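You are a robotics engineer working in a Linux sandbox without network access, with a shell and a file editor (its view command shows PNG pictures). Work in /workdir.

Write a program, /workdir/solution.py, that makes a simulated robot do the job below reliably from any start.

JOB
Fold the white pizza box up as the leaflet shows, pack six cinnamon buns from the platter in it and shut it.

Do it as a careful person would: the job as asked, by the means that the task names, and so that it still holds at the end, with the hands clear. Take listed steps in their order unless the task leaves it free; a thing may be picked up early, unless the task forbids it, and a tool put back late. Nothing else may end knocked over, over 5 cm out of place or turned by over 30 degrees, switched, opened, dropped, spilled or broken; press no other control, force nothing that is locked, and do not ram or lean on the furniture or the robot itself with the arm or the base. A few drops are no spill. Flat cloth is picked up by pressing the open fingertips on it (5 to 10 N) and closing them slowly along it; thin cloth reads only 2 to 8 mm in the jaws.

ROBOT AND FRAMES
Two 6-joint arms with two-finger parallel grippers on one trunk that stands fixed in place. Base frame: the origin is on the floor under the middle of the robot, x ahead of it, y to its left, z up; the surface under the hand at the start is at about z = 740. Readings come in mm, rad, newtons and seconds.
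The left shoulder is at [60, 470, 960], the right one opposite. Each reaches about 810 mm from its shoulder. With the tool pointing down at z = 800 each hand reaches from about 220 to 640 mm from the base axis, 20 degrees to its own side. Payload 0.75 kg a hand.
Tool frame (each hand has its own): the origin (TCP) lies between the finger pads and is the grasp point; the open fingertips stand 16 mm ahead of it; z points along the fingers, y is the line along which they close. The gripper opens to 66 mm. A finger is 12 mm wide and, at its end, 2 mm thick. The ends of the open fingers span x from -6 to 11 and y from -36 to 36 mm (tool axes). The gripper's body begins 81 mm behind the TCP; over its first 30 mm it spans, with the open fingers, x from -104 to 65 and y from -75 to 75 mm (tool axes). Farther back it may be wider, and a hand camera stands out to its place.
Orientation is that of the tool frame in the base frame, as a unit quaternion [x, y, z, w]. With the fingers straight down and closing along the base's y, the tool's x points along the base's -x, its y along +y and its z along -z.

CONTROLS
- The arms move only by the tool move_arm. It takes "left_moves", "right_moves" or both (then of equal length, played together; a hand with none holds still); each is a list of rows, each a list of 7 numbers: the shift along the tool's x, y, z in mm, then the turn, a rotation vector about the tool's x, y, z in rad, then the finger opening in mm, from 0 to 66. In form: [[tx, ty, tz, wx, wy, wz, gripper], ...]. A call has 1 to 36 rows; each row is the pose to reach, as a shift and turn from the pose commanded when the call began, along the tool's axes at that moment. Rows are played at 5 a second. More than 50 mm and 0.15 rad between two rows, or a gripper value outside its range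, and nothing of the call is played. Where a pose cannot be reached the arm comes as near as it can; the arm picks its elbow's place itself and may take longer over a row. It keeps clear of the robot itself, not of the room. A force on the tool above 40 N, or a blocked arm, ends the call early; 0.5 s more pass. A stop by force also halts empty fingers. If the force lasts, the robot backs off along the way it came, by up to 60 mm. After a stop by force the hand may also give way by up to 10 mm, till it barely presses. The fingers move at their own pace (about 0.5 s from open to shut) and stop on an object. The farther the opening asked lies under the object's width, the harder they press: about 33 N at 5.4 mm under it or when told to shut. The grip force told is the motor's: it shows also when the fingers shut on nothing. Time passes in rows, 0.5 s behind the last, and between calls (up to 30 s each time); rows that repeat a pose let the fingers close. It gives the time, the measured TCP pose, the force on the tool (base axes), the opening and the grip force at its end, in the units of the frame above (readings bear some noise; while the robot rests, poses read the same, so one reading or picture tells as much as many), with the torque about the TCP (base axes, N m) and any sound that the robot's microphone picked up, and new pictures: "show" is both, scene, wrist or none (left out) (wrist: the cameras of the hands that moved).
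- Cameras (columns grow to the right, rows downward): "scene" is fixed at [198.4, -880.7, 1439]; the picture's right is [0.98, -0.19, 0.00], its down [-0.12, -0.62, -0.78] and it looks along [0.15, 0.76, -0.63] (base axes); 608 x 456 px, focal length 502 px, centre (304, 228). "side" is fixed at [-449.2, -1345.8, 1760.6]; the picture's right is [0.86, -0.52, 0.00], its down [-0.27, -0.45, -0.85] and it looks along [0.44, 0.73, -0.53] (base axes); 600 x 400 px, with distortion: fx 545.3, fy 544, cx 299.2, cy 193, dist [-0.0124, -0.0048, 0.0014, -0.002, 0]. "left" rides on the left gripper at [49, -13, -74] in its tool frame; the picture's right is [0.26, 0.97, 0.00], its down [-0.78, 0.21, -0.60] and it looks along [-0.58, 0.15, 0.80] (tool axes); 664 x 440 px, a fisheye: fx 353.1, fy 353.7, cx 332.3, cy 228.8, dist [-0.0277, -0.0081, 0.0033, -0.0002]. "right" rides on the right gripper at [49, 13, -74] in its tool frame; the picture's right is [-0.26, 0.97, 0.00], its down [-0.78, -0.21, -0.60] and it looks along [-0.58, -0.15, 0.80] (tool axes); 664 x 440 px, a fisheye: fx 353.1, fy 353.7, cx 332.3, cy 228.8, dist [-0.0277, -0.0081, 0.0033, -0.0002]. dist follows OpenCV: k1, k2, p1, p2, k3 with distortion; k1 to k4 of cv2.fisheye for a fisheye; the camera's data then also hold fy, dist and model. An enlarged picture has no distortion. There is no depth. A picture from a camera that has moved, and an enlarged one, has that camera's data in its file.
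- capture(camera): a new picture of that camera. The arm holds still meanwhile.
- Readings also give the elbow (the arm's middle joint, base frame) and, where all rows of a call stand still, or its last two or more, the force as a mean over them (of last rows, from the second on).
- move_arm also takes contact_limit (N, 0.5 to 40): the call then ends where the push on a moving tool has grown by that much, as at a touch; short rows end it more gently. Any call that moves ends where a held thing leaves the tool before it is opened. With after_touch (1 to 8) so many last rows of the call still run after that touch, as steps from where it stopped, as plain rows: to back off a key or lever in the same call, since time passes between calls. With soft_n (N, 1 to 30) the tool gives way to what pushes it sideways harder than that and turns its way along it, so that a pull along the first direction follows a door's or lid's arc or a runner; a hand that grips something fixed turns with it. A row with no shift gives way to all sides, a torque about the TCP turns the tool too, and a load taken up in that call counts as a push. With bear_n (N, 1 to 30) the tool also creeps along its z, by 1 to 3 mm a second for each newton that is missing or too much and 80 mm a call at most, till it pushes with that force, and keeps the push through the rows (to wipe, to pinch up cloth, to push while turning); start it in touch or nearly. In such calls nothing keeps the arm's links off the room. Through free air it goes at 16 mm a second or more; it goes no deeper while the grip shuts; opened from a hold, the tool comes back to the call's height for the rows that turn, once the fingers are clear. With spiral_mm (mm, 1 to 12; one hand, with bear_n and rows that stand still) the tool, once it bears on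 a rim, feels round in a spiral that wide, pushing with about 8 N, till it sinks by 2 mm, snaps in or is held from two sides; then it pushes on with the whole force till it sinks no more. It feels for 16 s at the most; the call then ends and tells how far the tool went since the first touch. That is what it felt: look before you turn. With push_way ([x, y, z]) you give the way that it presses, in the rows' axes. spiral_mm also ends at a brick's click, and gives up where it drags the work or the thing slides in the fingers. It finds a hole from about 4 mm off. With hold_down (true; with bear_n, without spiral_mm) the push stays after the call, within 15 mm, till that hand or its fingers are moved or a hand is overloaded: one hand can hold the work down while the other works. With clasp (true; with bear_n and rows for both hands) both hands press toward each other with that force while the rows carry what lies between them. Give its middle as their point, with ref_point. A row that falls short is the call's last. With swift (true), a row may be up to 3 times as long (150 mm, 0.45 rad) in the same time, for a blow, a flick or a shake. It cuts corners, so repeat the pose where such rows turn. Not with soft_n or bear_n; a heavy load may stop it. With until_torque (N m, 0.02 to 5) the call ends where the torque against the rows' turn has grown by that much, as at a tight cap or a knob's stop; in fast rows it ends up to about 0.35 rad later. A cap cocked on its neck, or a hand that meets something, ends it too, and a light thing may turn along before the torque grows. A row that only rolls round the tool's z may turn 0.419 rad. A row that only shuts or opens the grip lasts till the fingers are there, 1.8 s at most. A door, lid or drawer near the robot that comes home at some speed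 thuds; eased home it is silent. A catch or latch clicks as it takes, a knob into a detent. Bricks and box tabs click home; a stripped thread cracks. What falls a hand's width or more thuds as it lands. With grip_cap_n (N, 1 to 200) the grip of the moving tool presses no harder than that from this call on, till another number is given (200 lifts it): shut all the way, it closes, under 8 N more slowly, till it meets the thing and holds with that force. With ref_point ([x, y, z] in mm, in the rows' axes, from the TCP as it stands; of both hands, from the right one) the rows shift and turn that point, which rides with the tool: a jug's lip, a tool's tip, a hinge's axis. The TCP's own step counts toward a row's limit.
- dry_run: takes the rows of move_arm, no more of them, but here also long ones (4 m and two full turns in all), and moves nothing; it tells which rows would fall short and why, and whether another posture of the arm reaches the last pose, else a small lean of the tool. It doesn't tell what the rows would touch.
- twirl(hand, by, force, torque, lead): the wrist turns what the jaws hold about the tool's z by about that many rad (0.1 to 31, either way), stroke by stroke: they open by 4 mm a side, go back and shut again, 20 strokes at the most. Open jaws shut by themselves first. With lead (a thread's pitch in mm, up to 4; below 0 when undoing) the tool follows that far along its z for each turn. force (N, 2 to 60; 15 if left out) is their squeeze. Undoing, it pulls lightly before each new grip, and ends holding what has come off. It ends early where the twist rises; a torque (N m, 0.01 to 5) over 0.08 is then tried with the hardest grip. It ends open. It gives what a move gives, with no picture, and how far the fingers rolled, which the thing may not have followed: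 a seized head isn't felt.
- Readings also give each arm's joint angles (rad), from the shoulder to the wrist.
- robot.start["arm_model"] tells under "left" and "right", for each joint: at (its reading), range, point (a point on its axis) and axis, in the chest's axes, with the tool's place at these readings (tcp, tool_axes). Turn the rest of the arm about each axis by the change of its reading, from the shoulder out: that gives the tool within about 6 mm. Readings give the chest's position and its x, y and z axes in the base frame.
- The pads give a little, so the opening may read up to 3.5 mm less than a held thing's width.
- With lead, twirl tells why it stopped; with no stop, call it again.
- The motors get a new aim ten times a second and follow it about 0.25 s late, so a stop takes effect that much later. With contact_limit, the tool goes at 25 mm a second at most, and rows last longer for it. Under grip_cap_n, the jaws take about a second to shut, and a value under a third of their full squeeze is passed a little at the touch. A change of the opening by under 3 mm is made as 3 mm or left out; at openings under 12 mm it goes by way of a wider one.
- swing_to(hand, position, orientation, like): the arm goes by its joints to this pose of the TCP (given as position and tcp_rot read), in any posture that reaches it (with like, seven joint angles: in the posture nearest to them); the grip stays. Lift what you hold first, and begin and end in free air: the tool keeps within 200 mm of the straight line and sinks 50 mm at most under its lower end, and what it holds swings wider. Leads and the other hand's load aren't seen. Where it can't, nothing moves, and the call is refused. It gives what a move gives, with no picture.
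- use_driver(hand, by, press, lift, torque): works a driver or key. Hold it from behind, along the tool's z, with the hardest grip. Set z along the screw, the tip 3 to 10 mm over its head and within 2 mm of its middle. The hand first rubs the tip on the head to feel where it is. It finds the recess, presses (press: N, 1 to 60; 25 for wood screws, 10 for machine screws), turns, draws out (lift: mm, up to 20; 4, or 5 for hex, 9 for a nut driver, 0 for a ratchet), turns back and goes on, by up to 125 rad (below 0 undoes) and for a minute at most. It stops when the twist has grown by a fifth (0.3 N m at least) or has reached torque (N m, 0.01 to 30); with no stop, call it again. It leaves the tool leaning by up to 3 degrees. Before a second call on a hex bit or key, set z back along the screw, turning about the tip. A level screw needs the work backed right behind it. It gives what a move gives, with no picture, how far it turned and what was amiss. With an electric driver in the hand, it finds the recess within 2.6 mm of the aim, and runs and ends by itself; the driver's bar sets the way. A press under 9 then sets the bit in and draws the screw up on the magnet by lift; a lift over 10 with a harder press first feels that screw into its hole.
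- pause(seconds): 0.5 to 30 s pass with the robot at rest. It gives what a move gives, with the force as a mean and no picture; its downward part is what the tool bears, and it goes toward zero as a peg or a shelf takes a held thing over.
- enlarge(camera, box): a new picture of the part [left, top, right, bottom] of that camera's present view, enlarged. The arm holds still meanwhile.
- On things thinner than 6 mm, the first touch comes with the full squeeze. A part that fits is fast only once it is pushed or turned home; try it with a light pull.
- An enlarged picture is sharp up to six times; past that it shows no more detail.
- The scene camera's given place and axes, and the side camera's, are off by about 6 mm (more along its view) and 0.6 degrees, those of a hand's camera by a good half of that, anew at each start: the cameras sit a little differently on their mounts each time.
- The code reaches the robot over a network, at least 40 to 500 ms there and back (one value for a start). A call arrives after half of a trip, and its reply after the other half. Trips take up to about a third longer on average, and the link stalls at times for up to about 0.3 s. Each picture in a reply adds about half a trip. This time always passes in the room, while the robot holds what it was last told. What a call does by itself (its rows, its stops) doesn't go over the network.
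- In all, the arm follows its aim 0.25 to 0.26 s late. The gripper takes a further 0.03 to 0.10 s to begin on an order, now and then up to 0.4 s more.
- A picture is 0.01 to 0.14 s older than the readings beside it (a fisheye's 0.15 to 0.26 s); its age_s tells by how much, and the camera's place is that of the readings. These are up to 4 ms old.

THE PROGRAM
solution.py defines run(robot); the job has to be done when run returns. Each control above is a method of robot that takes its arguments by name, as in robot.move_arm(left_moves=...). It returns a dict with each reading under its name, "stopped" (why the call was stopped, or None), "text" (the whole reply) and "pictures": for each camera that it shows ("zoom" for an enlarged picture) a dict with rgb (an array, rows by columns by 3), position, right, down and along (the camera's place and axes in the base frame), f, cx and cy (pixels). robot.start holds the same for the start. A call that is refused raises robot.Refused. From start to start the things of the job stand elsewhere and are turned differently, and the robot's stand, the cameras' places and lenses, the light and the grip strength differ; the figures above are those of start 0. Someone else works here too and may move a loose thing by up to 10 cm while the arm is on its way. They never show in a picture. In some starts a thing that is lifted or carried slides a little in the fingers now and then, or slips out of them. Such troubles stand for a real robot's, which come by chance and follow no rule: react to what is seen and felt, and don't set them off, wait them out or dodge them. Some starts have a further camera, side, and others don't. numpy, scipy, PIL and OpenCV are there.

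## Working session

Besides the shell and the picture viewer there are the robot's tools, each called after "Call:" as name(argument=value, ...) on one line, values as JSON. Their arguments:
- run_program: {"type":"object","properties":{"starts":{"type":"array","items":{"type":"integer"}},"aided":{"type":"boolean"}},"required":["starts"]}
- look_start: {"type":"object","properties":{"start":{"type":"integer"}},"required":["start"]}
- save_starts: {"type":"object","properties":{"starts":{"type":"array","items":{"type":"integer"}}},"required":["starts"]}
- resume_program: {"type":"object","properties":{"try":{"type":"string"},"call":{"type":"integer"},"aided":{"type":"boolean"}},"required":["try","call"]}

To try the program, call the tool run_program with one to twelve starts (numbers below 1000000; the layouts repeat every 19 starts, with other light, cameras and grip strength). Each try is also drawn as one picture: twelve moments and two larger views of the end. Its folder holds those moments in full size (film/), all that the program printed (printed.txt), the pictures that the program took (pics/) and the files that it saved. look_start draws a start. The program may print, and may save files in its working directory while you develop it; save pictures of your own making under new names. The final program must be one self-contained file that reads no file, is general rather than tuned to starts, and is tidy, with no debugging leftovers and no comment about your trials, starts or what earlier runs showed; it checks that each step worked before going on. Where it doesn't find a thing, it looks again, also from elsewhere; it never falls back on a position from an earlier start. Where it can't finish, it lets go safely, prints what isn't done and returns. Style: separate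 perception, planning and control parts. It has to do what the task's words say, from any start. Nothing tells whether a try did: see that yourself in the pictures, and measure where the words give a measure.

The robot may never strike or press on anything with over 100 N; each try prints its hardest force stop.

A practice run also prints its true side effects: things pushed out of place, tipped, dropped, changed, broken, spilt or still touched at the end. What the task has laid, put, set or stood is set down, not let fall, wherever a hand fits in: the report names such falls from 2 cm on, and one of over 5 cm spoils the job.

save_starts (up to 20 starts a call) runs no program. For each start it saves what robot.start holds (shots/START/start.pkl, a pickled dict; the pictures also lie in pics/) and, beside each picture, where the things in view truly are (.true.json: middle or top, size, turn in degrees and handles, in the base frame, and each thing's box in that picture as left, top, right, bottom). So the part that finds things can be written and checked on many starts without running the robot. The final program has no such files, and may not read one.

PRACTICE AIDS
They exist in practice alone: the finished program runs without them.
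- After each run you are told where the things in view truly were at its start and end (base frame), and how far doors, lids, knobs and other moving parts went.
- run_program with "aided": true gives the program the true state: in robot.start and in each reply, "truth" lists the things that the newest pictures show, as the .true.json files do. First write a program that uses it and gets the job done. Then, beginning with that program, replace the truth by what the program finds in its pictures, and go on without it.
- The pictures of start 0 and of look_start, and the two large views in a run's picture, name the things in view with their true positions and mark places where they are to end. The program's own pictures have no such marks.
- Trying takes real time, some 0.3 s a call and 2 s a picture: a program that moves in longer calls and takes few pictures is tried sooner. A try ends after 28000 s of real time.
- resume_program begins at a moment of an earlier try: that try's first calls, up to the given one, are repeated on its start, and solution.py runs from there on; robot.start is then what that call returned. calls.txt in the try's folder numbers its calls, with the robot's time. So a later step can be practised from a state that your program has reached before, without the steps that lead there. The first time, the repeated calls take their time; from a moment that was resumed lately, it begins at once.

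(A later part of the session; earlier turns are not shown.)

Call:
run_program(starts=[5], aided=true)

```text
start 5: the program ran to its end; ended at 1 s after 10 calls; force stops 0; side effects: none; picture: runs/002_start5/film.png
truly, at the start (base frame, mm): white pizza box middle [394.0, -260.0, 741.0], turned 158.0 degrees; cinnamon bun middle [428.0, 146.0, 762.0], turned 2.0 degrees; white pizza box inside top [394.0, -261.0, 743.0], turned 158.0 degrees; cinnamon bun middle [258.0, 133.0, 762.0], turned 94.0 degrees; cinnamon bun middle [265.0, 49.0, 762.0], turned 161.0 degrees; cinnamon bun middle [343.0, 140.0, 762.0], turned -132.0 degrees; cinnamon bun middle [434.0, 62.0, 762.0], turned 69.0 degrees; cinnamon bun middle [349.0, 56.0, 762.0], turned -65.0 degrees; white pizza box right front ear middle [317.0, -108.0, 741.0], turned to -0.0 degrees (shut 90.0, open 0.0); white pizza box right side middle [275.0, -213.0, 741.0], turned to 0.0 degrees (shut 90.0, open 0.0); platter middle [346.0, 98.0, 745.0], turned -86.0 degrees; white pizza box front wall middle [436.0, -155.0, 741.0], turned to -0.0 degrees (shut 90.0, open 0.0); white pizza box wall top middle [447.0, -127.0, 741.0], turned to -0.0 degrees (shut 90.0, open 0.0); white pizza box inner wall middle [458.0, -99.0, 741.0], turned to -0.0 degrees (shut 90.0, open 0.0); white pizza box right back ear middle [234.0, -317.0, 741.0], turned to 0.0 degrees (shut 90.0, open 0.0); white pizza box back wall middle [353.0, -365.0, 741.0], turned to -0.0 degrees (shut 90.0, open 0.0)
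truly, at the end (base frame, mm): white pizza box middle [394.0, -260.0, 741.0], turned 158.0 degrees; cinnamon bun middle [428.0, 146.0, 762.0], turned 2.0 degrees; white pizza box inside top [394.0, -261.0, 743.0], turned 158.0 degrees; cinnamon bun middle [258.0, 133.0, 762.0], turned 94.0 degrees; cinnamon bun middle [265.0, 49.0, 762.0], turned 161.0 degrees; cinnamon bun middle [343.0, 140.0, 762.0], turned -132.0 degrees; cinnamon bun middle [434.0, 62.0, 762.0], turned 69.0 degrees; cinnamon bun middle [349.0, 56.0, 762.0], turned -65.0 degrees; white pizza box right front ear middle [317.0, -108.0, 741.0], turned to -0.0 degrees (shut 90.0, open 0.0); white pizza box right side middle [275.0, -213.0, 741.0], turned to 0.0 degrees (shut 90.0, open 0.0); platter middle [346.0, 98.0, 745.0], turned -86.0 degrees; white pizza box front wall middle [436.0, -155.0, 741.0], turned to -0.0 degrees (shut 90.0, open 0.0); white pizza box wall top middle [447.0, -127.0, 741.0], turned to -0.0 degrees (shut 90.0, open 0.0); white pizza box inner wall middle [458.0, -99.0, 741.0], turned to -0.0 degrees (shut 90.0, open 0.0); white pizza box right back ear middle [234.0, -317.0, 741.0], turned to 0.0 degrees (shut 90.0, open 0.0); white pizza box back wall middle [353.0, -365.0, 741.0], turned to -0.0 degrees (shut 90.0, open 0.0)
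truly, parts that move: white pizza box right front ear turns from 90 (shut) to 0 (open) degrees: -0 at the start, -0 to -0 on the way, -0 at the end; white pizza box right side turns from 90 (shut) to 0 (open) degrees: 0 at the start, 0 to 0 on the way, 0 at the end; white pizza box front wall turns from 90 (shut) to 0 (open) degrees: -0 at the start, -0 to -0 on the way, -0 at the end; white pizza box wall top turns from 90 (shut) to 0 (open) degrees: -0 at the start, -0 to -0 on the way, -0 at the end; white pizza box inner wall turns from 90 (shut) to 0 (open) degrees: -0 at the start, -0 to -0 on the way, -0 at the end; white pizza box right back ear turns from 90 (shut) to 0 (open) degrees: 0 at the start, 0 to 0 on the way, 0 at the end; white pizza box back wall turns from 90 (shut) to 0 (open) degrees: -0 at the start, -0 to -0 on the way, -0 at the end
990.1, 'cx': 1261.6, 'cy': 901.9, 'age_s': 0.034, 'rgb': (456, 608, 3)}
5.07 times; it has an f, cx and cy of its own {'position': array([ -20.1,  383.3, 1530.3]), 'right': array([-0.7669, -0.6418,  0.    ]), 'down': array([-0.4841,  0.5784, -0.6566]), 'along': array([ 0.4214, -0.5036, -0.7542]), 'f': 2990.1, 'cx': 856.3, 'cy': 1053.9, 'age_s': 0.024, 'rgb': (456, 608, 3)}
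5.07 times; it has an f, cx and cy of its own {'position': array([ -20.1,  383.3, 1530.3]), 'right': array([-0.7669, -0.6418,  0.    ]), 'down': array([-0.4841,  0.5784, -0.6566]), 'along': array([ 0.4214, -0.5036, -0.7542]), 'f': 2990.1, 'cx': 450.9, 'cy': 1155.2, 'age_s': 0.047, 'rgb': (456, 608, 3)}
5.07 times; it has an f, cx and cy of its own {'position': array([ -20.1,  383.3, 1530.3]), 'right': array([-0.7669, -0.6418,  0.    ]), 'down': array([-0.4841,  0.5784, -0.6566]), 'along': array([ 0.4214, -0.5036, -0.7542]), 'f': 2990.1, 'cx': 1160.3, 'cy': 597.9, 'age_s': 0.023, 'rgb': (456, 608, 3)}
5.07 times; it has an f, cx and cy of its own {'position': array([ -20.1,  383.3, 1530.3]), 'right': array([-0.7669, -0.6418,  0.    ]), 'down': array([-0.4841,  0.5784, -0.6566]), 'along': array([ 0.4214, -0.5036, -0.7542]), 'f': 2990.1, 'cx': 754.9, 'cy': 749.9, 'age_s': 0.033, 'rgb': (456, 608, 3)}
5.07 times; it has an f, cx and cy of its own {'position': array([ -20.1,  383.3, 1530.3]), 'right': array([-0.7669, -0.6418,  0.    ]), 'down': array([-0.4841,  0.5784, -0.6566]), 'along': array([ 0.4214, -0.5036, -0.7542]), 'f': 2990.1, 'cx': 349.6, 'cy': 901.9, 'age_s': 0.032, 'rgb': (456, 608, 3)}
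5.07 times; it has an f, cx and cy of its own {'position': array([ -20.1,  383.3, 1530.3]), 'right': array([-0.7669, -0.6418,  0.    ]), 'down': array([-0.4841,  0.5784, -0.6566]), 'along': array([ 0.4214, -0.5036, -0.7542]), 'f': 2990.1, 'cx': 1033.6, 'cy': 395.2, 'age_s': 0.022, 'rgb': (456, 608, 3)}
5.07 times; it has an f, cx and cy of its own {'position': array([ -20.1,  383.3, 1530.3]), 'right': array([-0.7669, -0.6418,  0.    ]), 'down': array([-0.4841,  0.5784, -0.6566]), 'along': array([ 0.4214, -0.5036, -0.7542]), 'f': 2990.1, 'cx': 526.9, 'cy': 597.9, 'age_s': 0.022, 'rgb': (456, 608, 3)}
1.96 times; it has an f, cx and cy of its own {'position': array([ -20.1,  383.3, 1530.3]), 'right': array([-0.7669, -0.6418,  0.    ]), 'down': array([-0.4841,  0.5784, -0.6566]), 'along': array([ 0.4214, -0.5036, -0.7542]), 'f': 1157.5, 'cx': 145.1, 'cy': 233.9, 'age_s': 0.045, 'rgb': (456, 608, 3)}
```

```bash
cd /workdir; ls -R runs | head -60; head -c 1500 runs/002_start5/printed.txt; cat runs/002_start5/calls.txt; python3 -c "
from PIL import Image
import glob
fs=sorted(glob.glob('runs/002_start5/pics/*zoom*.png'))
print(fs)
M=Image.new('RGB',(608*3,456*3))
for i,f in enumerate(fs[:9]): M.paste(Image.open(f),((i%3)*608,(i//3)*456))
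M.save('/tmp/m.png')
"
```

```text
runs:
002_start5

runs/002_start5:
calls.txt
film
film.png
pics
printed.txt
solution.py

runs/002_start5/film:
00_0s.png
01_0s.png
02_0s.png
03_0s.png
04_0s.png
05_0s.png
06_1s.png
07_1s.png
08_1s.png
09_1s.png
10_1s.png
11_1s.png

runs/002_start5/pics:
000_left.json
000_left.png
000_right.json
000_right.png
000_scene.json
000_scene.png
000_side.json
000_side.png
001_zoom.json
001_zoom.png
002_zoom.json
002_zoom.png
003_zoom.json
003_zoom.png
004_zoom.json
004_zoom.png
005_zoom.json
005_zoom.png
006_zoom.json
006_zoom.png
007_zoom.json
007_zoom.png
008_zoom.json
008_zoom.png
009_zoom.json
009_zoom.png
010_zoom.json
010_zoom.png
/workdir/runs/002_start5 ['.link', 'solution.py', 'printed.txt', 'pics']
['Refused', 'start']
[{"name": "white pizza box", "centre": [394.0, -260.0, 741.0], "size": [203.0, 173.0, 3.0], "yaw": 158.0, "tilt": 0, "foot_top_z": [740.0, 743.0]}, {"name": "cinnamon bun", "centre": [428.0, 146.0, 762.0], "size": [50.0, 49.0, 24.0], "yaw": 2.0, "tilt": 0, "foot_top_z": [750.0, 774.0]}, {"name": "white pizza box inside", "top": [394.0, -261.0, 743.0], "size": [176.0, 136.0], "yaw": 158.0}, {"name": "cinnamon bun", "centre": [258.0, 133.0, 762.0], "size": [50.0, 49.0, 24.0], "yaw": 94.0, "tilt": 0, "foot_top_z": [750.0, 774.0]}, {"name": "cinnamon bun", "centre": [265.0, 49.0, 762.0], "size": [50.0, 49.0, 24.0], "yaw": 161.0, "tilt": 0, "foot_top_z": [750.0, 774.0]}, {"name": "cinnamon bun", "centre": [343.0, 140.0, 762.0], "size": [50.0, 49.0, 24.0], "yaw": -132.0, "tilt": 0, "foot_top_z": [750.0, 774.0]}, {"name": "cinnamon bun", "centre": [434.0, 62.0, 762.0], "size": [50.0, 49.0, 24.0], "yaw": 69.0, "tilt": 0, "foot_top_z": [750.0, 774.0]}, {"name": "cinnamon bun", "centre": [349.0, 56.0, 762.0], "size": [50.0, 49.0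, 24.0], "yaw": -65.0, "tilt": 0, "foot_top_z": [750.0, 774.0]}, {"name": "white pizza box right front ear", "centre": [317.0, -108.0, 741.0], "handles": [[329.0, -89.0, 741.0]], "moves": "turns", "axis": [0.93, -0.37, 0.0], "pivot": [305.0, -135.0, 741.0], "now": -0.0, "shut_open": [90.0, 0.0]}, {"name": "white pizza box right side", "centre": [275.0, -213.0, 741.0], "1 0.1 s enlarge
2 0.2 s enlarge
3 0.3 s enlarge
4 0.4 s enlarge
5 0.5 s enlarge
6 0.6 s enlarge
7 0.7 s enlarge
8 0.8 s enlarge
9 0.9 s enlarge
10 1.0 s enlarge
['runs/002_start5/pics/001_zoom.png', 'runs/002_start5/pics/002_zoom.png', 'runs/002_start5/pics/003_zoom.png', 'runs/002_start5/pics/004_zoom.png', 'runs/002_start5/pics/005_zoom.png', 'runs/002_start5/pics/006_zoom.png', 'runs/002_start5/pics/007_zoom.png', 'runs/002_start5/pics/008_zoom.png', 'runs/002_start5/pics/009_zoom.png', 'runs/002_start5/pics/010_zoom.png']
```

View /tmp/m.png

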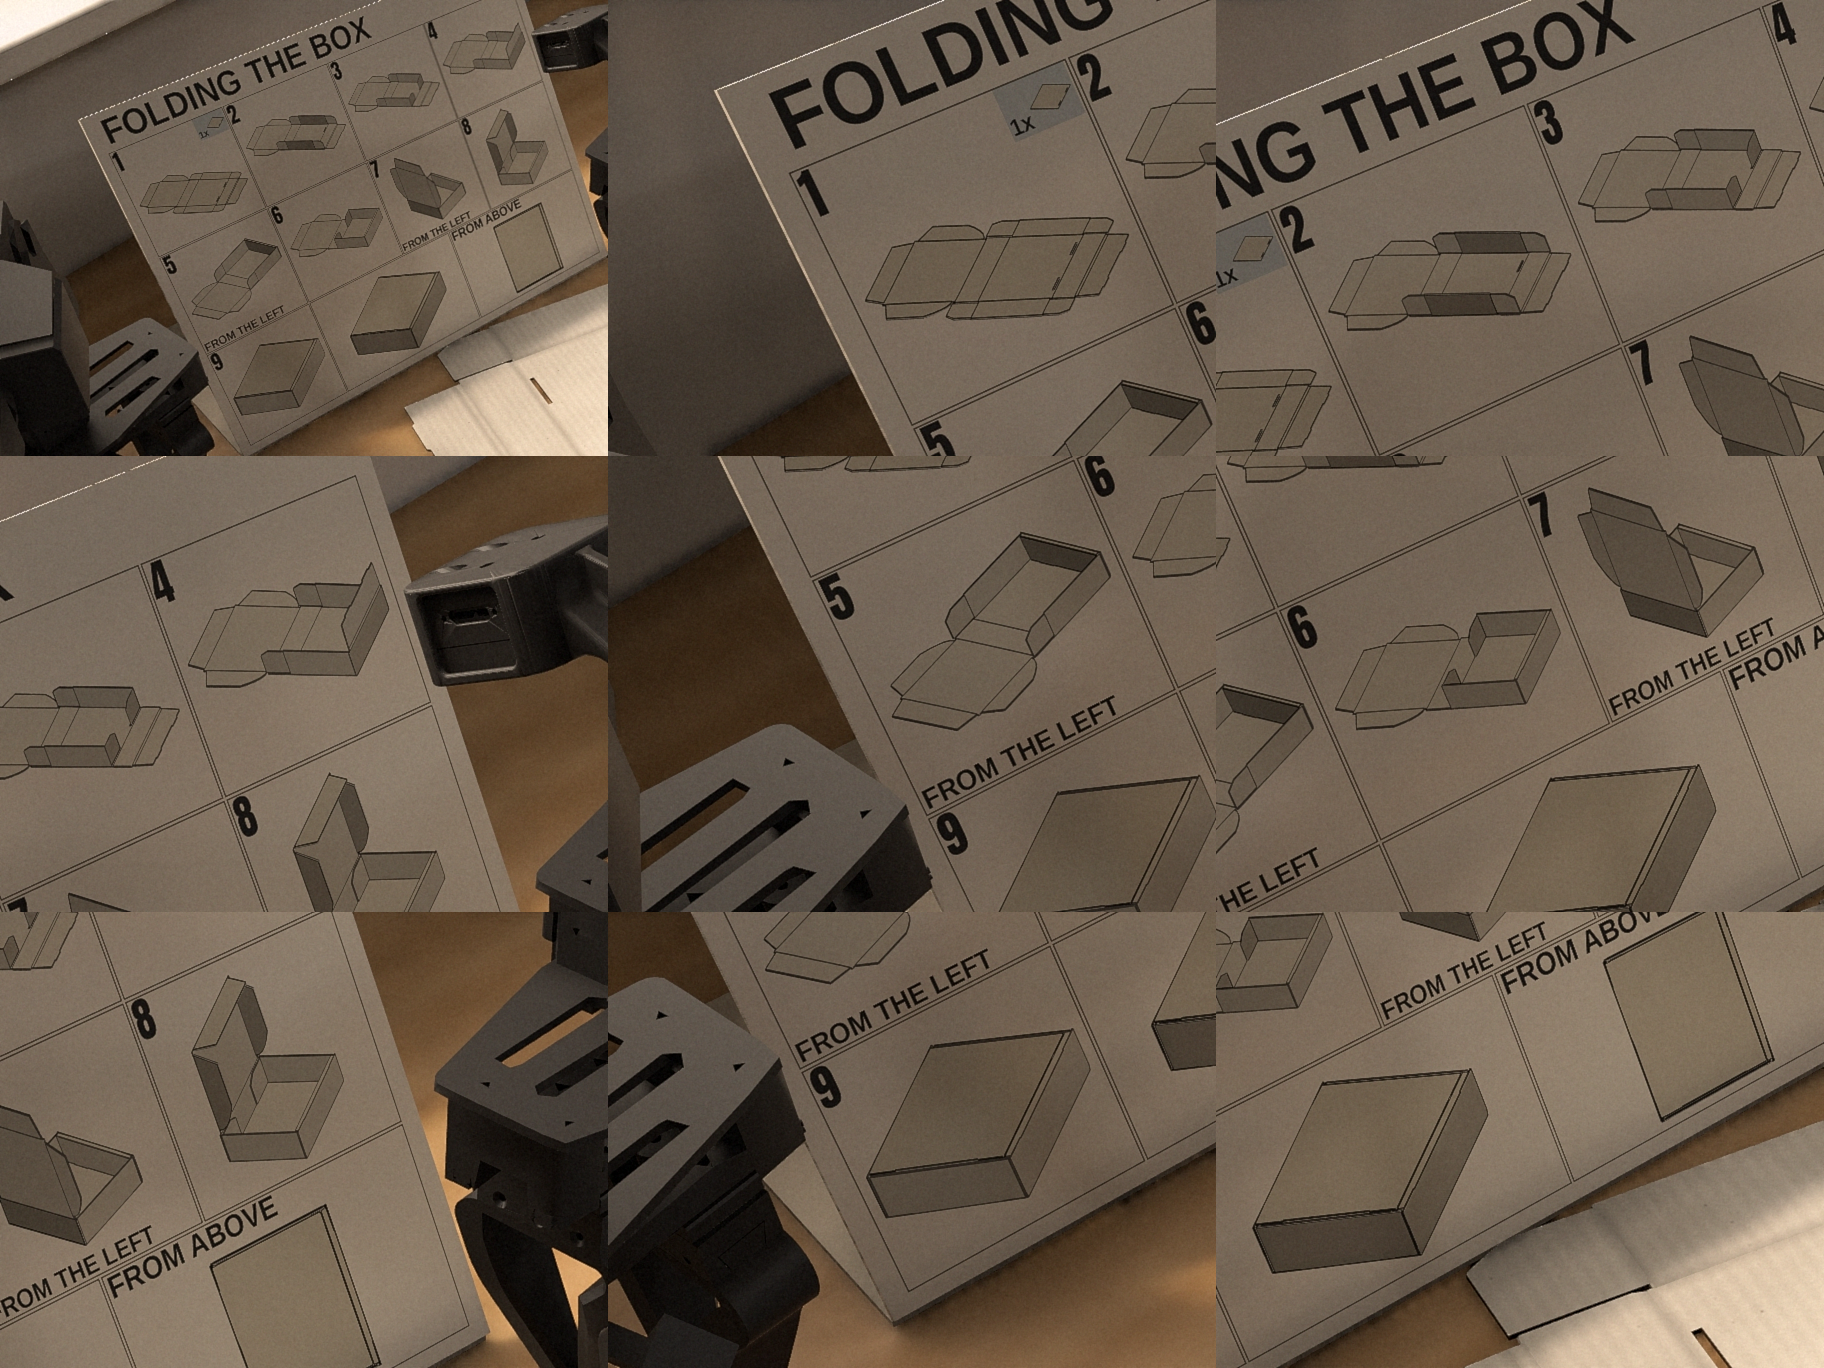

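```bash
cd /workdir; cat > solution.py <<'EOF'
import os, json, numpy as np
def run(robot):
    T=robot.start['truth']
    b=[t for t in T if t['name']=='white pizza box'][0]
    c=np.array(b['centre']); a=np.radians(b['yaw']+180)
    R=np.array([[np.cos(a),-np.sin(a),0],[np.sin(a),np.cos(a),0],[0,0,1]])
    p=robot.start['pictures']['scene']
    def pr(X):
        d=X-p['position']; z=d@p['along']
        return np.array([p['f']*(d@p['right'])/z+p['cx'],p['f']*(d@p['down'])/z+p['cy']])
    for v in (140,10,-120,-260):
        for u in (-80,80):
            q=pr(c+R@np.array([u,v,0]))
            r=robot.enlarge(camera='scene',box=[int(q[0]-64),int(q[1]-48),int(q[0]+64),int(q[1]+48)])
    seen={}
    for t in T: seen[t['name']]=t
    json.dump(T,open('truth.json','w'))
EOF
```

```text
(no output)
```

Call:
run_program(starts=[12], aided=true)

```text
start 12: the program ran to its end; ended at 3 s after 8 calls; force stops 0; side effects: none; picture: runs/003_start12/film.png
truly, at the start (base frame, mm): white pizza box middle [437.0, -230.0, 741.0], turned -178.0 degrees; cinnamon bun middle [392.0, 38.0, 762.0], turned 165.0 degrees; white pizza box inside top [437.0, -231.0, 743.0], turned -178.0 degrees; cinnamon bun middle [561.0, 63.0, 762.0], turned 73.0 degrees; cinnamon bun middle [477.0, 50.0, 762.0], turned -61.0 degrees; cinnamon bun middle [548.0, 146.0, 762.0], turned 6.0 degrees; cinnamon bun middle [380.0, 121.0, 762.0], turned 98.0 degrees; cinnamon bun middle [464.0, 133.0, 762.0], turned -128.0 degrees; white pizza box right front ear middle [305.0, -122.0, 741.0], turned to -0.0 degrees (shut 90.0, open 0.0); white pizza box right side middle [309.0, -234.0, 741.0], turned to 0.0 degrees (shut 90.0, open 0.0); white pizza box front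 wall middle [433.0, -116.0, 741.0], turned to -0.0 degrees (shut 90.0, open 0.0); white pizza box wall top middle [432.0, -86.0, 741.0], turned to -0.0 degrees (shut 90.0, open 0.0); white pizza box inner wall middle [431.0, -57.0, 741.0], turned to -0.0 degrees (shut 90.0, open 0.0); white pizza box right back ear middle [314.0, -347.0, 741.0], turned to 0.0 degrees (shut 90.0, open 0.0); white pizza box back wall middle [441.0, -343.0, 741.0], turned to -0.0 degrees (shut 90.0, open 0.0); platter middle [470.0, 92.0, 745.0], turned -82.0 degrees
truly, at the end (base frame, mm): white pizza box middle [437.0, -230.0, 741.0], turned -178.0 degrees; cinnamon bun middle [392.0, 38.0, 762.0], turned 165.0 degrees; white pizza box inside top [437.0, -231.0, 743.0], turned -178.0 degrees; cinnamon bun middle [561.0, 63.0, 762.0], turned 73.0 degrees; cinnamon bun middle [477.0, 50.0, 762.0], turned -61.0 degrees; cinnamon bun middle [548.0, 146.0, 762.0], turned 6.0 degrees; cinnamon bun middle [380.0, 121.0, 762.0], turned 98.0 degrees; cinnamon bun middle [464.0, 133.0, 762.0], turned -128.0 degrees; white pizza box right front ear middle [305.0, -122.0, 741.0], turned to -0.0 degrees (shut 90.0, open 0.0); white pizza box right side middle [309.0, -234.0, 741.0], turned to 0.0 degrees (shut 90.0, open 0.0); white pizza box front wall middle [433.0, -116.0, 741.0], turned to -0.0 degrees (shut 90.0, open 0.0); white pizza box wall top middle [432.0, -86.0, 741.0], turned to -0.0 degrees (shut 90.0, open 0.0); white pizza box inner wall middle [431.0, -57.0, 741.0], turned to -0.0 degrees (shut 90.0, open 0.0); white pizza box right back ear middle [314.0, -347.0, 741.0], turned to 0.0 degrees (shut 90.0, open 0.0); white pizza box back wall middle [441.0, -343.0, 741.0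], turned to -0.0 degrees (shut 90.0, open 0.0); platter middle [470.0, 92.0, 745.0], turned -82.0 degrees
truly, parts that move: white pizza box right front ear turns from 90 (shut) to 0 (open) degrees: -0 at the start, -0 to -0 on the way, -0 at the end; white pizza box right side turns from 90 (shut) to 0 (open) degrees: 0 at the start, 0 to 0 on the way, 0 at the end; white pizza box front wall turns from 90 (shut) to 0 (open) degrees: -0 at the start, -0 to -0 on the way, -0 at the end; white pizza box wall top turns from 90 (shut) to 0 (open) degrees: -0 at the start, -0 to -0 on the way, -0 at the end; white pizza box inner wall turns from 90 (shut) to 0 (open) degrees: -0 at the start, -0 to -0 on the way, -0 at the end; white pizza box right back ear turns from 90 (shut) to 0 (open) degrees: 0 at the start, 0 to 0 on the way, 0 at the end; white pizza box back wall turns from 90 (shut) to 0 (open) degrees: -0 at the start, -0 to -0 on the way, -0 at the end
```

```bash
cd /workdir; mkdir -p dev; cat > dev/rect.py <<'EOF'
import json,glob,numpy as np,cv2
run='runs/003_start12'
c=np.array([437,-230,743.]); a=np.radians(2)
R=np.array([[np.cos(a),-np.sin(a),0],[np.sin(a),np.cos(a),0],[0,0,1]])
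S=3
us=np.arange(-175,175,1/S); vs=np.arange(230,-390,-1/S)
U,V=np.meshgrid(us,vs)
X=c+np.stack([U,V,0*U],-1)@R.T
acc=np.zeros(U.shape+(3,),np.float32);w=np.zeros(U.shape,np.float32)
for f in sorted(glob.glob(run+'/pics/*zoom.json')):
    p=json.load(open(f)); im=cv2.imread(f[:-4]+'png').astype(np.float32)
    d=X-p['position']; z=d@p['along']
    x=(p['f']*(d@p['right'])/z+p['cx']-0.5).astype(np.float32); y=(p['f']*(d@p['down'])/z+p['cy']-0.5).astype(np.float32)
    ww=np.clip(np.minimum(np.minimum(x,607-x),np.minimum(y,455-y)),0,50)
    acc+=cv2.remap(im,x,y,cv2.INTER_CUBIC)*ww[...,None]; w+=ww
im=np.clip(acc/np.maximum(w,1e-6)[...,None],0,255).astype(np.uint8)
cv2.imwrite('dev/rect_raw.png',im)
for u in range(-160,161,20):
    x=int((u+175)*S); cv2.line(im,(x,0),(x,12),(0,0,255),1); cv2.putText(im,str(u),(x-14,26),0,0.4,(0,0,255))
for v in range(-380,221,20):
    y=int((230-v)*S); cv2.line(im,(0,y),(12,y),(0,0,255),1); cv2.putText(im,str(v),(14,y+4),0,0.4,(0,0,255))
cv2.imwrite('/tmp/m.png',im)
EOF
python3 dev/rect.py; python3 -c "
import json
for t in json.load(open('runs/003_start12/truth.json')):
    if 'box' in t['name']: print(t)"
```

```text
{'name': 'white pizza box', 'centre': [437.0, -230.0, 741.0], 'size': [203.0, 173.0, 3.0], 'yaw': -178.0, 'tilt': 0, 'foot_top_z': [740.0, 743.0]}
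{'name': 'white pizza box inside', 'top': [437.0, -231.0, 743.0], 'size': [176.0, 136.0], 'yaw': -178.0}
{'name': 'white pizza box right front ear', 'centre': [305.0, -122.0, 741.0], 'handles': [[308.0, -99.0, 741.0]], 'moves': 'turns', 'axis': [1.0, 0.04, 0.0], 'pivot': [305.0, -151.0, 741.0], 'now': -0.0, 'shut_open': [90.0, 0.0]}
{'name': 'white pizza box right side', 'centre': [309.0, -234.0, 741.0], 'moves': 'turns', 'axis': [-0.04, 1.0, 0.0], 'pivot': [336.0, -233.0, 741.0], 'now': 0.0, 'shut_open': [90.0, 0.0]}
{'name': 'white pizza box front wall', 'centre': [433.0, -116.0, 741.0], 'moves': 'turns', 'axis': [1.0, 0.04, 0.0], 'pivot': [434.0, -143.0, 741.0], 'now': -0.0, 'shut_open': [90.0, 0.0]}
{'name': 'white pizza box wall top', 'centre': [432.0, -86.0, 741.0], 'moves': 'turns', 'axis': [1.0, 0.04, 0.0], 'pivot': [432.0, -90.0, 741.0], 'now': -0.0, 'shut_open': [90.0, 0.0]}
{'name': 'white pizza box inner wall', 'centre': [431.0, -57.0, 741.0], 'handles': [[430.0, -39.0, 741.0]], 'moves': 'turns', 'axis': [1.0, 0.04, 0.0], 'pivot': [432.0, -83.0, 741.0], 'now': -0.0, 'shut_open': [90.0, 0.0]}
{'name': 'white pizza box right back ear', 'centre': [314.0, -347.0, 741.0], 'handles': [[319.0, -369.0, 741.0]], 'moves': 'turns', 'axis': [-1.0, -0.04, 0.0], 'pivot': [312.0, -318.0, 741.0], 'now': 0.0, 'shut_open': [90.0, 0.0]}
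{'name': 'white pizza box back wall', 'centre': [441.0, -343.0, 741.0], 'moves': 'turns', 'axis': [-1.0, -0.04, 0.0], 'pivot': [440.0, -316.0, 741.0], 'now': -0.0, 'shut_open': [90.0, 0.0]}
```

View /tmp/m.png

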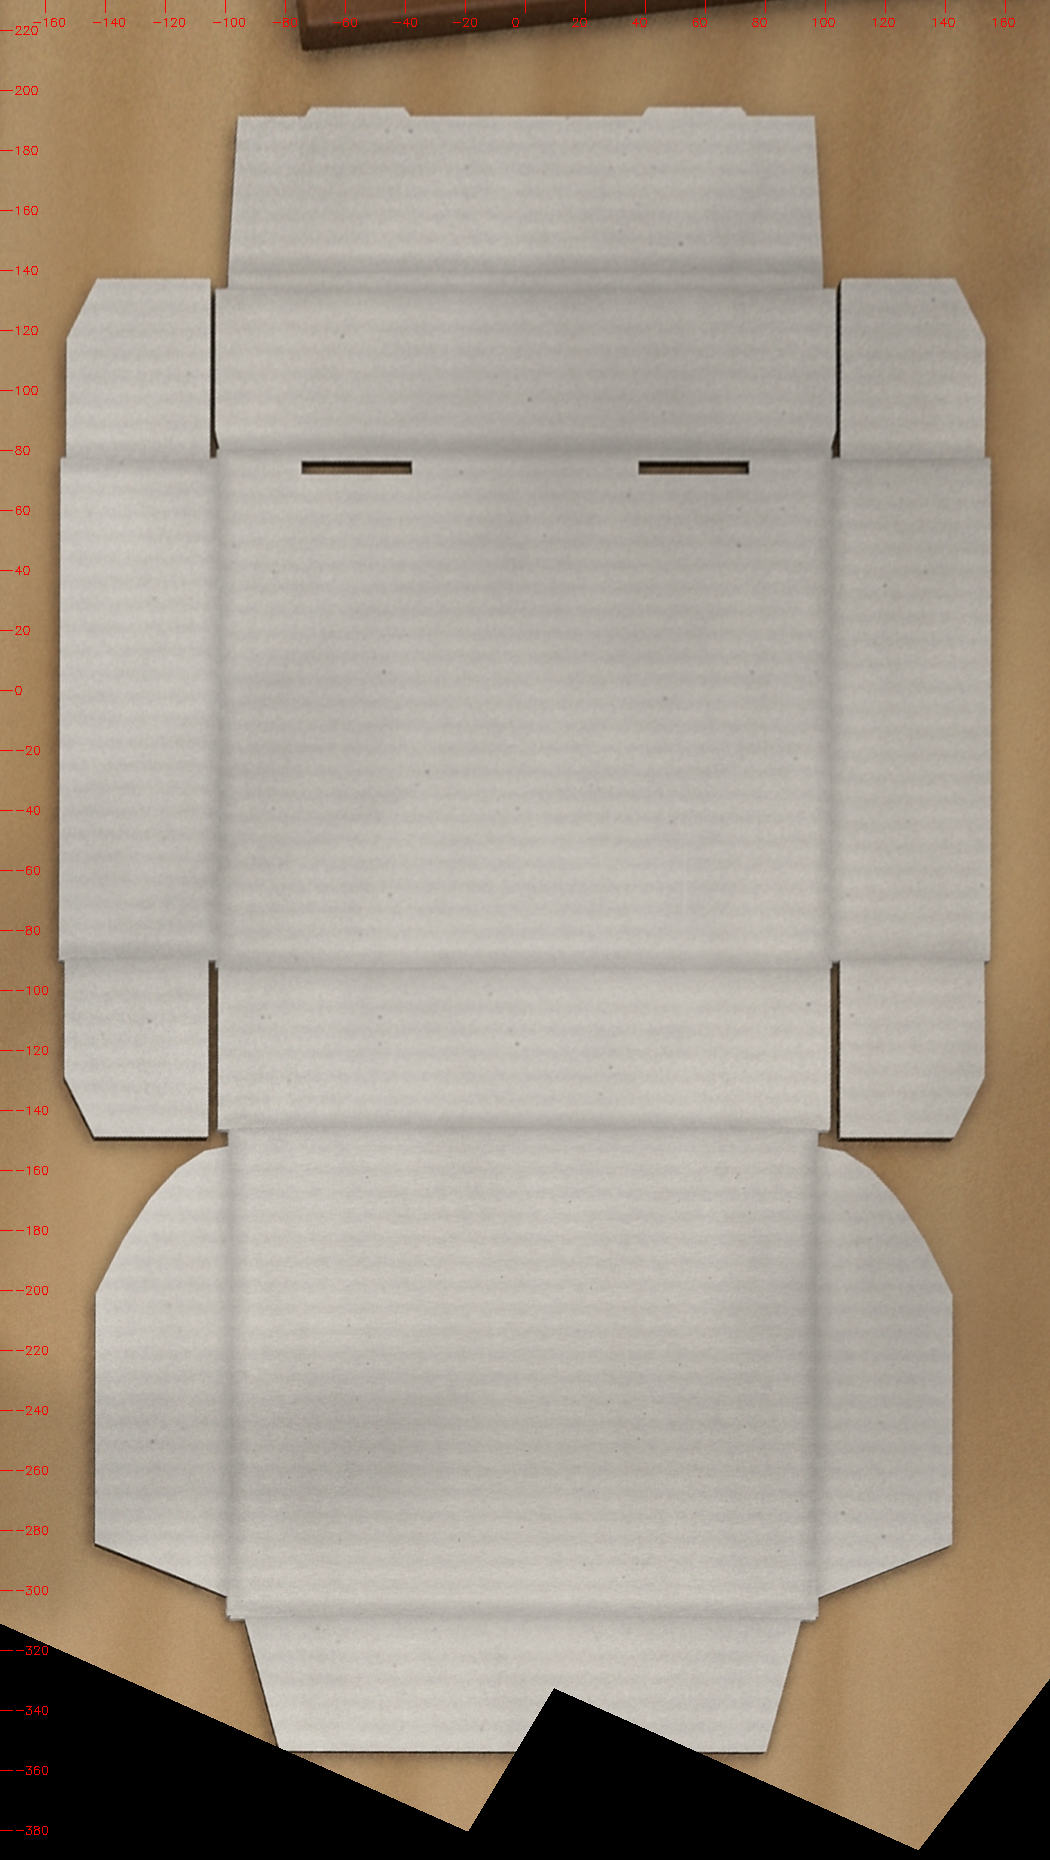

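```bash
cd /workdir
cat > dev/lib0.py <<'EOF'
import numpy as np, pickle, json
from scipy.spatial.transform import Rotation as Rot
def pose(p,R):
    T=np.eye(4);T[:3,:3]=R;T[:3,3]=p;return T
def Rz(d): return Rot.from_euler('z',d,degrees=True).as_matrix()
def Rx(d): return Rot.from_euler('x',d,degrees=True).as_matrix()
def Ry(d): return Rot.from_euler('y',d,degrees=True).as_matrix()
DOWN=np.diag([-1.,1,-1])
def read(r,h): return pose(r[h+'_position'],Rot.from_quat(r[h+'_tcp_rot']).as_matrix())
def interp(A,B,step=45,rs=0.14,n=None):
    d=np.linalg.norm(B[:3,3]-A[:3,3]); w=Rot.from_matrix(A[:3,:3].T@B[:3,:3]).as_rotvec()
    n=n or max(1,int(np.ceil(max(d/step,np.linalg.norm(w)/rs))))
    return [pose(A[:3,3]+(B[:3,3]-A[:3,3])*k/n,A[:3,:3]@Rot.from_rotvec(w*k/n).as_matrix()) for k in range(1,n+1)]
def row(A,B,g):
    D=np.linalg.inv(A)@B
    return [float(x) for x in [*D[:3,3],*Rot.from_matrix(D[:3,:3]).as_rotvec(),g]]
EOF
cat > solution.py <<'EOF'
import sys; sys.path.insert(0,'/workdir/dev')
from lib0 import *
def run(robot):
    log=open('log.txt','w')
    T=robot.start['truth']
    b=[t for t in T if t['name']=='white pizza box'][0]
    c=np.array(b['centre']); B=pose(c,Rz(b['yaw']+180))
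    rec=[]
    rng=np.random.default_rng(0)
    h='right'
    C=pose([300,-200,1000],DOWN)
    r=robot.swing_to(hand=h,position=[300,-200,1000],orientation=[0,1,0,0]); print(r['text'],file=log)
    for i in range(24):
        yaw=rng.uniform(-60,120); 
        R=Rz(yaw)@Ry(rng.uniform(-10,35))@Rx(rng.uniform(-25,25))@DOWN
        look=R@np.array([-0.3,-0.1,0.95])
        tgt=c+np.array([rng.uniform(-40,60),rng.uniform(-120,80),0])
        z=rng.uniform(830,930)
        p=tgt+look*(z-742)/look[2]
        p[0]=np.clip(p[0],280,450)
        G=pose(p,R)
        rows=[row(C,P,66 if i%4 else 0) for P in interp(C,G)]
        rows+=[rows[-1]]*2
        r=robot.move_arm(right_moves=rows,show='both'); C=G
        print(r['text'],file=log)
        M=read(r,h)
        print(i,np.round(G[:3,3],1),np.round(M[:3,3]-G[:3,3],1),np.round(np.degrees(Rot.from_matrix(M[:3,:3]@G[:3,:3].T).as_rotvec()),2),file=log)
        rec.append((G,dict(r)))
    pickle.dump((dict(robot.start),rec),open('rec.pkl','wb'))
EOF
```

```text
(no output)
```

Call:
run_program(starts=[12], aided=true)

```text
start 12: the program ran to its end; ended at 85 s after 25 calls; force stops 0; side effects: none; picture: runs/004_start12/film.png
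truly, at the start (base frame, mm): white pizza box middle [437.0, -230.0, 741.0], turned -178.0 degrees; cinnamon bun middle [392.0, 38.0, 762.0], turned 165.0 degrees; white pizza box inside top [437.0, -231.0, 743.0], turned -178.0 degrees; cinnamon bun middle [561.0, 63.0, 762.0], turned 73.0 degrees; cinnamon bun middle [477.0, 50.0, 762.0], turned -61.0 degrees; cinnamon bun middle [548.0, 146.0, 762.0], turned 6.0 degrees; cinnamon bun middle [380.0, 121.0, 762.0], turned 98.0 degrees; cinnamon bun middle [464.0, 133.0, 762.0], turned -128.0 degrees; white pizza box right front ear middle [305.0, -122.0, 741.0], turned to -0.0 degrees (shut 90.0, open 0.0); white pizza box right side middle [309.0, -234.0, 741.0], turned to 0.0 degrees (shut 90.0, open 0.0); white pizza box front wall middle [433.0, -116.0, 741.0], turned to -0.0 degrees (shut 90.0, open 0.0); white pizza box wall top middle [432.0, -86.0, 741.0], turned to -0.0 degrees (shut 90.0, open 0.0); white pizza box inner wall middle [431.0, -57.0, 741.0], turned to -0.0 degrees (shut 90.0, open 0.0); white pizza box right back ear middle [314.0, -347.0, 741.0], turned to 0.0 degrees (shut 90.0, open 0.0); white pizza box back wall middle [441.0, -343.0, 741.0], turned to -0.0 degrees (shut 90.0, open 0.0); platter middle [470.0, 92.0, 745.0], turned -82.0 degrees
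truly, at the end (base frame, mm): white pizza box middle [437.0, -230.0, 741.0], turned -178.0 degrees; cinnamon bun middle [392.0, 38.0, 762.0], turned 165.0 degrees; white pizza box inside top [437.0, -231.0, 743.0], turned -178.0 degrees; cinnamon bun middle [561.0, 63.0, 762.0], turned 73.0 degrees; cinnamon bun middle [477.0, 50.0, 762.0], turned -61.0 degrees; cinnamon bun middle [548.0, 146.0, 762.0], turned 6.0 degrees; cinnamon bun middle [380.0, 121.0, 762.0], turned 98.0 degrees; cinnamon bun middle [464.0, 133.0, 762.0], turned -128.0 degrees; white pizza box front wall middle [433.0, -116.0, 741.0], turned to -0.0 degrees (shut 90.0, open 0.0); white pizza box wall top middle [432.0, -86.0, 741.0], turned to -0.0 degrees (shut 90.0, open 0.0); white pizza box left side middle [565.0, -225.0, 741.0], turned to 0.0 degrees (shut 90.0, open 0.0); white pizza box back wall middle [441.0, -343.0, 741.0], turned to -0.0 degrees (shut 90.0, open 0.0); white pizza box right side middle [309.0, -234.0, 741.0], turned to 0.0 degrees (shut 90.0, open 0.0); white pizza box inner wall middle [431.0, -57.0, 741.0], turned to -0.0 degrees (shut 90.0, open 0.0); white pizza box left front ear middle [561.0, -112.0, 741.0], turned to -0.0 degrees (shut 90.0, open 0.0); white pizza box right front ear middle [305.0, -122.0, 741.0], turned to -0.0 degrees (shut 90.0, open 0.0)
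truly, parts that move: white pizza box right front ear turns from 90 (shut) to 0 (open) degrees: -0 at the start, -0 to -0 on the way, -0 at the end; white pizza box right side turns from 90 (shut) to 0 (open) degrees: 0 at the start, 0 to 0 on the way, 0 at the end; white pizza box front wall turns from 90 (shut) to 0 (open) degrees: -0 at the start, -0 to -0 on the way, -0 at the end; white pizza box wall top turns from 90 (shut) to 0 (open) degrees: -0 at the start, -0 to -0 on the way, -0 at the end; white pizza box inner wall turns from 90 (shut) to 0 (open) degrees: -0 at the start, -0 to -0 on the way, -0 at the end; white pizza box right back ear turns from 90 (shut) to 0 (open) degrees: 0 at the start, 0 to 0 on the way, 0 at the end; white pizza box back wall turns from 90 (shut) to 0 (open) degrees: -0 at the start, -0 to -0 on the way, -0 at the end; white pizza box right lid wing turns from 90 (shut) to 0 (open) degrees: 0 at the start, 0 to 0 on the way, 0 at the end
```

```bash
cd /workdir; head -45 runs/004_start12/log.txt | cut -c1-200; grep -E '^[0-9]+ \[' runs/004_start12/log.txt; cat runs/004_start12/calls.txt | head -8 | cut -c1-150
```

```text
t: 1.2
left_position: [276.7, 85.0, 1066.7]
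left_tcp_rot: [0.002, 1.0, 0.01, -0.006]
left_force: [1.0, -2.1, 1.4]
left_torque: [0.12, 0.01, 0.03]
left_finger_gap: 66.0
left_grasp_force: 0.1
left_joint angles: [1.058, 0.312, 0.0, 1.127, 0.002, 1.724, 1.054]
left_elbow: [133.0, 339.9, 1227.1]
right_position: [299.6, -198.2, 991.3]
right_tcp_rot: [0.0, 1.0, -0.011, -0.009]
right_force: [6.6, 9.6, 1.8]
right_torque: [-0.09, 0.07, -0.09]
right_finger_gap: 66.0
right_grasp_force: 0.0
right_joint angles: [0.848, 0.052, 0.0, 1.738, 0.0, 1.381, 0.846]
right_elbow: [110.0, -413.0, 1255.8]
chest position: [-0.0, 0.1, 959.9]
chest axes: [[1.0, 0.0, 0.0], [0.0, 1.0, 0.0], [0.0, 0.0, 1.0]]
t: 4.0
left_position: [276.7, 85.0, 1066.6]
left_tcp_rot: [0.002, 1.0, 0.01, -0.006]
left_force: [0.3, -2.7, 0.6]
left_mean force: [0.96, -2.09, 1.34]
left_torque: [0.12, -0.04, 0.03]
left_finger_gap: 66.0
left_grasp_force: 0.1
left_joint angles: [1.056, 0.312, 0.0, 1.127, 0.003, 1.724, 1.054]
left_elbow: [133.0, 339.9, 1227.1]
right_position: [285.8, -177.7, 918.4]
right_tcp_rot: [-0.45, 0.871, -0.185, 0.072]
right_force: [0.6, 1.6, 3.9]
right_mean force: [0.65, 1.51, 3.7]
right_torque: [-0.06, 0.05, -0.19]
right_finger_gap: 0.0
right_grasp_force: 25.7
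right_joint angles: [1.117, 0.197, 0.0, 1.859, -0.41, 1.227, 0.33]
right_elbow: [110.9, -365.0, 1242.9]
right joints allow a turn about the tool's z of: [2.618, -3.316]
chest position: [-0.0, 0.1, 959.9]
chest axes: [[1.0, 0.0, 0.0], [0.0, 1.0, 0.0], [0.0, 0.0, 1.0]]
0 [ 285.8 -177.1  920.3] [-0.  -0.6 -1.9] [-0.07  0.26 -0.49]
t: 6.5
left_position: [276.7, 85.0, 1066.6]
left_tcp_rot: [0.002, 1.0, 0.01, -0.006]
0 [ 285.8 -177.1  920.3] [-0.  -0.6 -1.9] [-0.07  0.26 -0.49]
1 [ 450.  -176.9  829.3] [-3.2 -3.9 -8.6] [-0.66  0.88 -0.26]
2 [ 434.2 -245.4  883.1] [ -3.2  -1.2 -13.4] [-0.88  1.45 -0.18]
3 [ 389.1 -130.2  893.7] [-1.8 -4.6 -8.7] [-0.74  1.04  0.14]
4 [ 450.  -268.1  894. ] [-5.  -2.1 -7.9] [-0.81  0.97 -0.25]
5 [ 412.  -243.9  860. ] [ -2.2  -2.4 -11.4] [-1.08  1.55  0.19]
6 [ 450.  -253.1  861.2] [-4.7 -1.  -6.8] [-0.46  1.06  0.44]
7 [ 441.5 -308.8  891.3] [ -2.2  -1.9 -12.7] [-0.65  1.86 -0.28]
8 [ 423.1 -195.7  834.9] [-1.1 -2.8 -5.7] [-0.38  0.6   0.13]
9 [ 441.  -290.   834.2] [ -2.8  -2.7 -11.7] [-0.85  1.75 -0.38]
10 [ 381.5 -227.2  896.2] [ -5.8  -4.7 -15.7] [-1.56  1.82  0.07]
11 [ 450.  -206.6  921.7] [-3.6 -2.6 -7.5] [-0.62  1.08  0.43]
12 [ 450.  -190.4  928.5] [-2.9 -2.7 -8.5] [-0.91  0.93 -0.69]
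13 [ 450.  -256.   907.6] [ -3.4   1.2 -15. ] [-0.96  1.52  0.07]
14 [ 450.  -334.9  901.9] [ -2.8   0.4 -13.2] [-0.57  1.83  0.48]
15 [ 371.3 -141.5  924.7] [ -1.7  -2.  -15.2] [-1.2   1.12 -0.5 ]
16 [ 450.  -293.4  852.2] [ -4.   -1.2 -13. ] [-0.5   1.66  0.27]
17 [ 399.  -213.2  922.1] [ -2.   -1.7 -13.8] [-1.07  1.07 -0.34]
18 [ 405.4 -212.8  830.6] [ -4.5  -0.6 -12.4] [-1.12  1.25  0.44]
19 [ 425.9 -195.6  835.7] [-4.1 -4.1 -8.5] [-0.93  1.06 -0.43]
20 [ 436.9 -332.4  853.2] [ -4.2   0.5 -11.9] [-0.51  1.58  0.68]
21 [ 369.1 -292.5  884.4] [-1.2 -1.9 -8. ] [-0.63  1.1  -0.69]
22 [ 395.1 -190.9  891.7] [-4.6 -4.2 -7.8] [-1.04  0.88  0.08]
23 [ 450.  -200.7  843.5] [-6.  -2.9 -8.5] [-0.89  0.91 -0.14]
1 1.2 s swing_to
2 4.0 s move_arm
3 6.5 s move_arm
4 9.3 s move_arm
5 13.7 s move_arm
6 16.9 s move_arm
7 19.6 s move_arm
8 23.0 s move_arm
```

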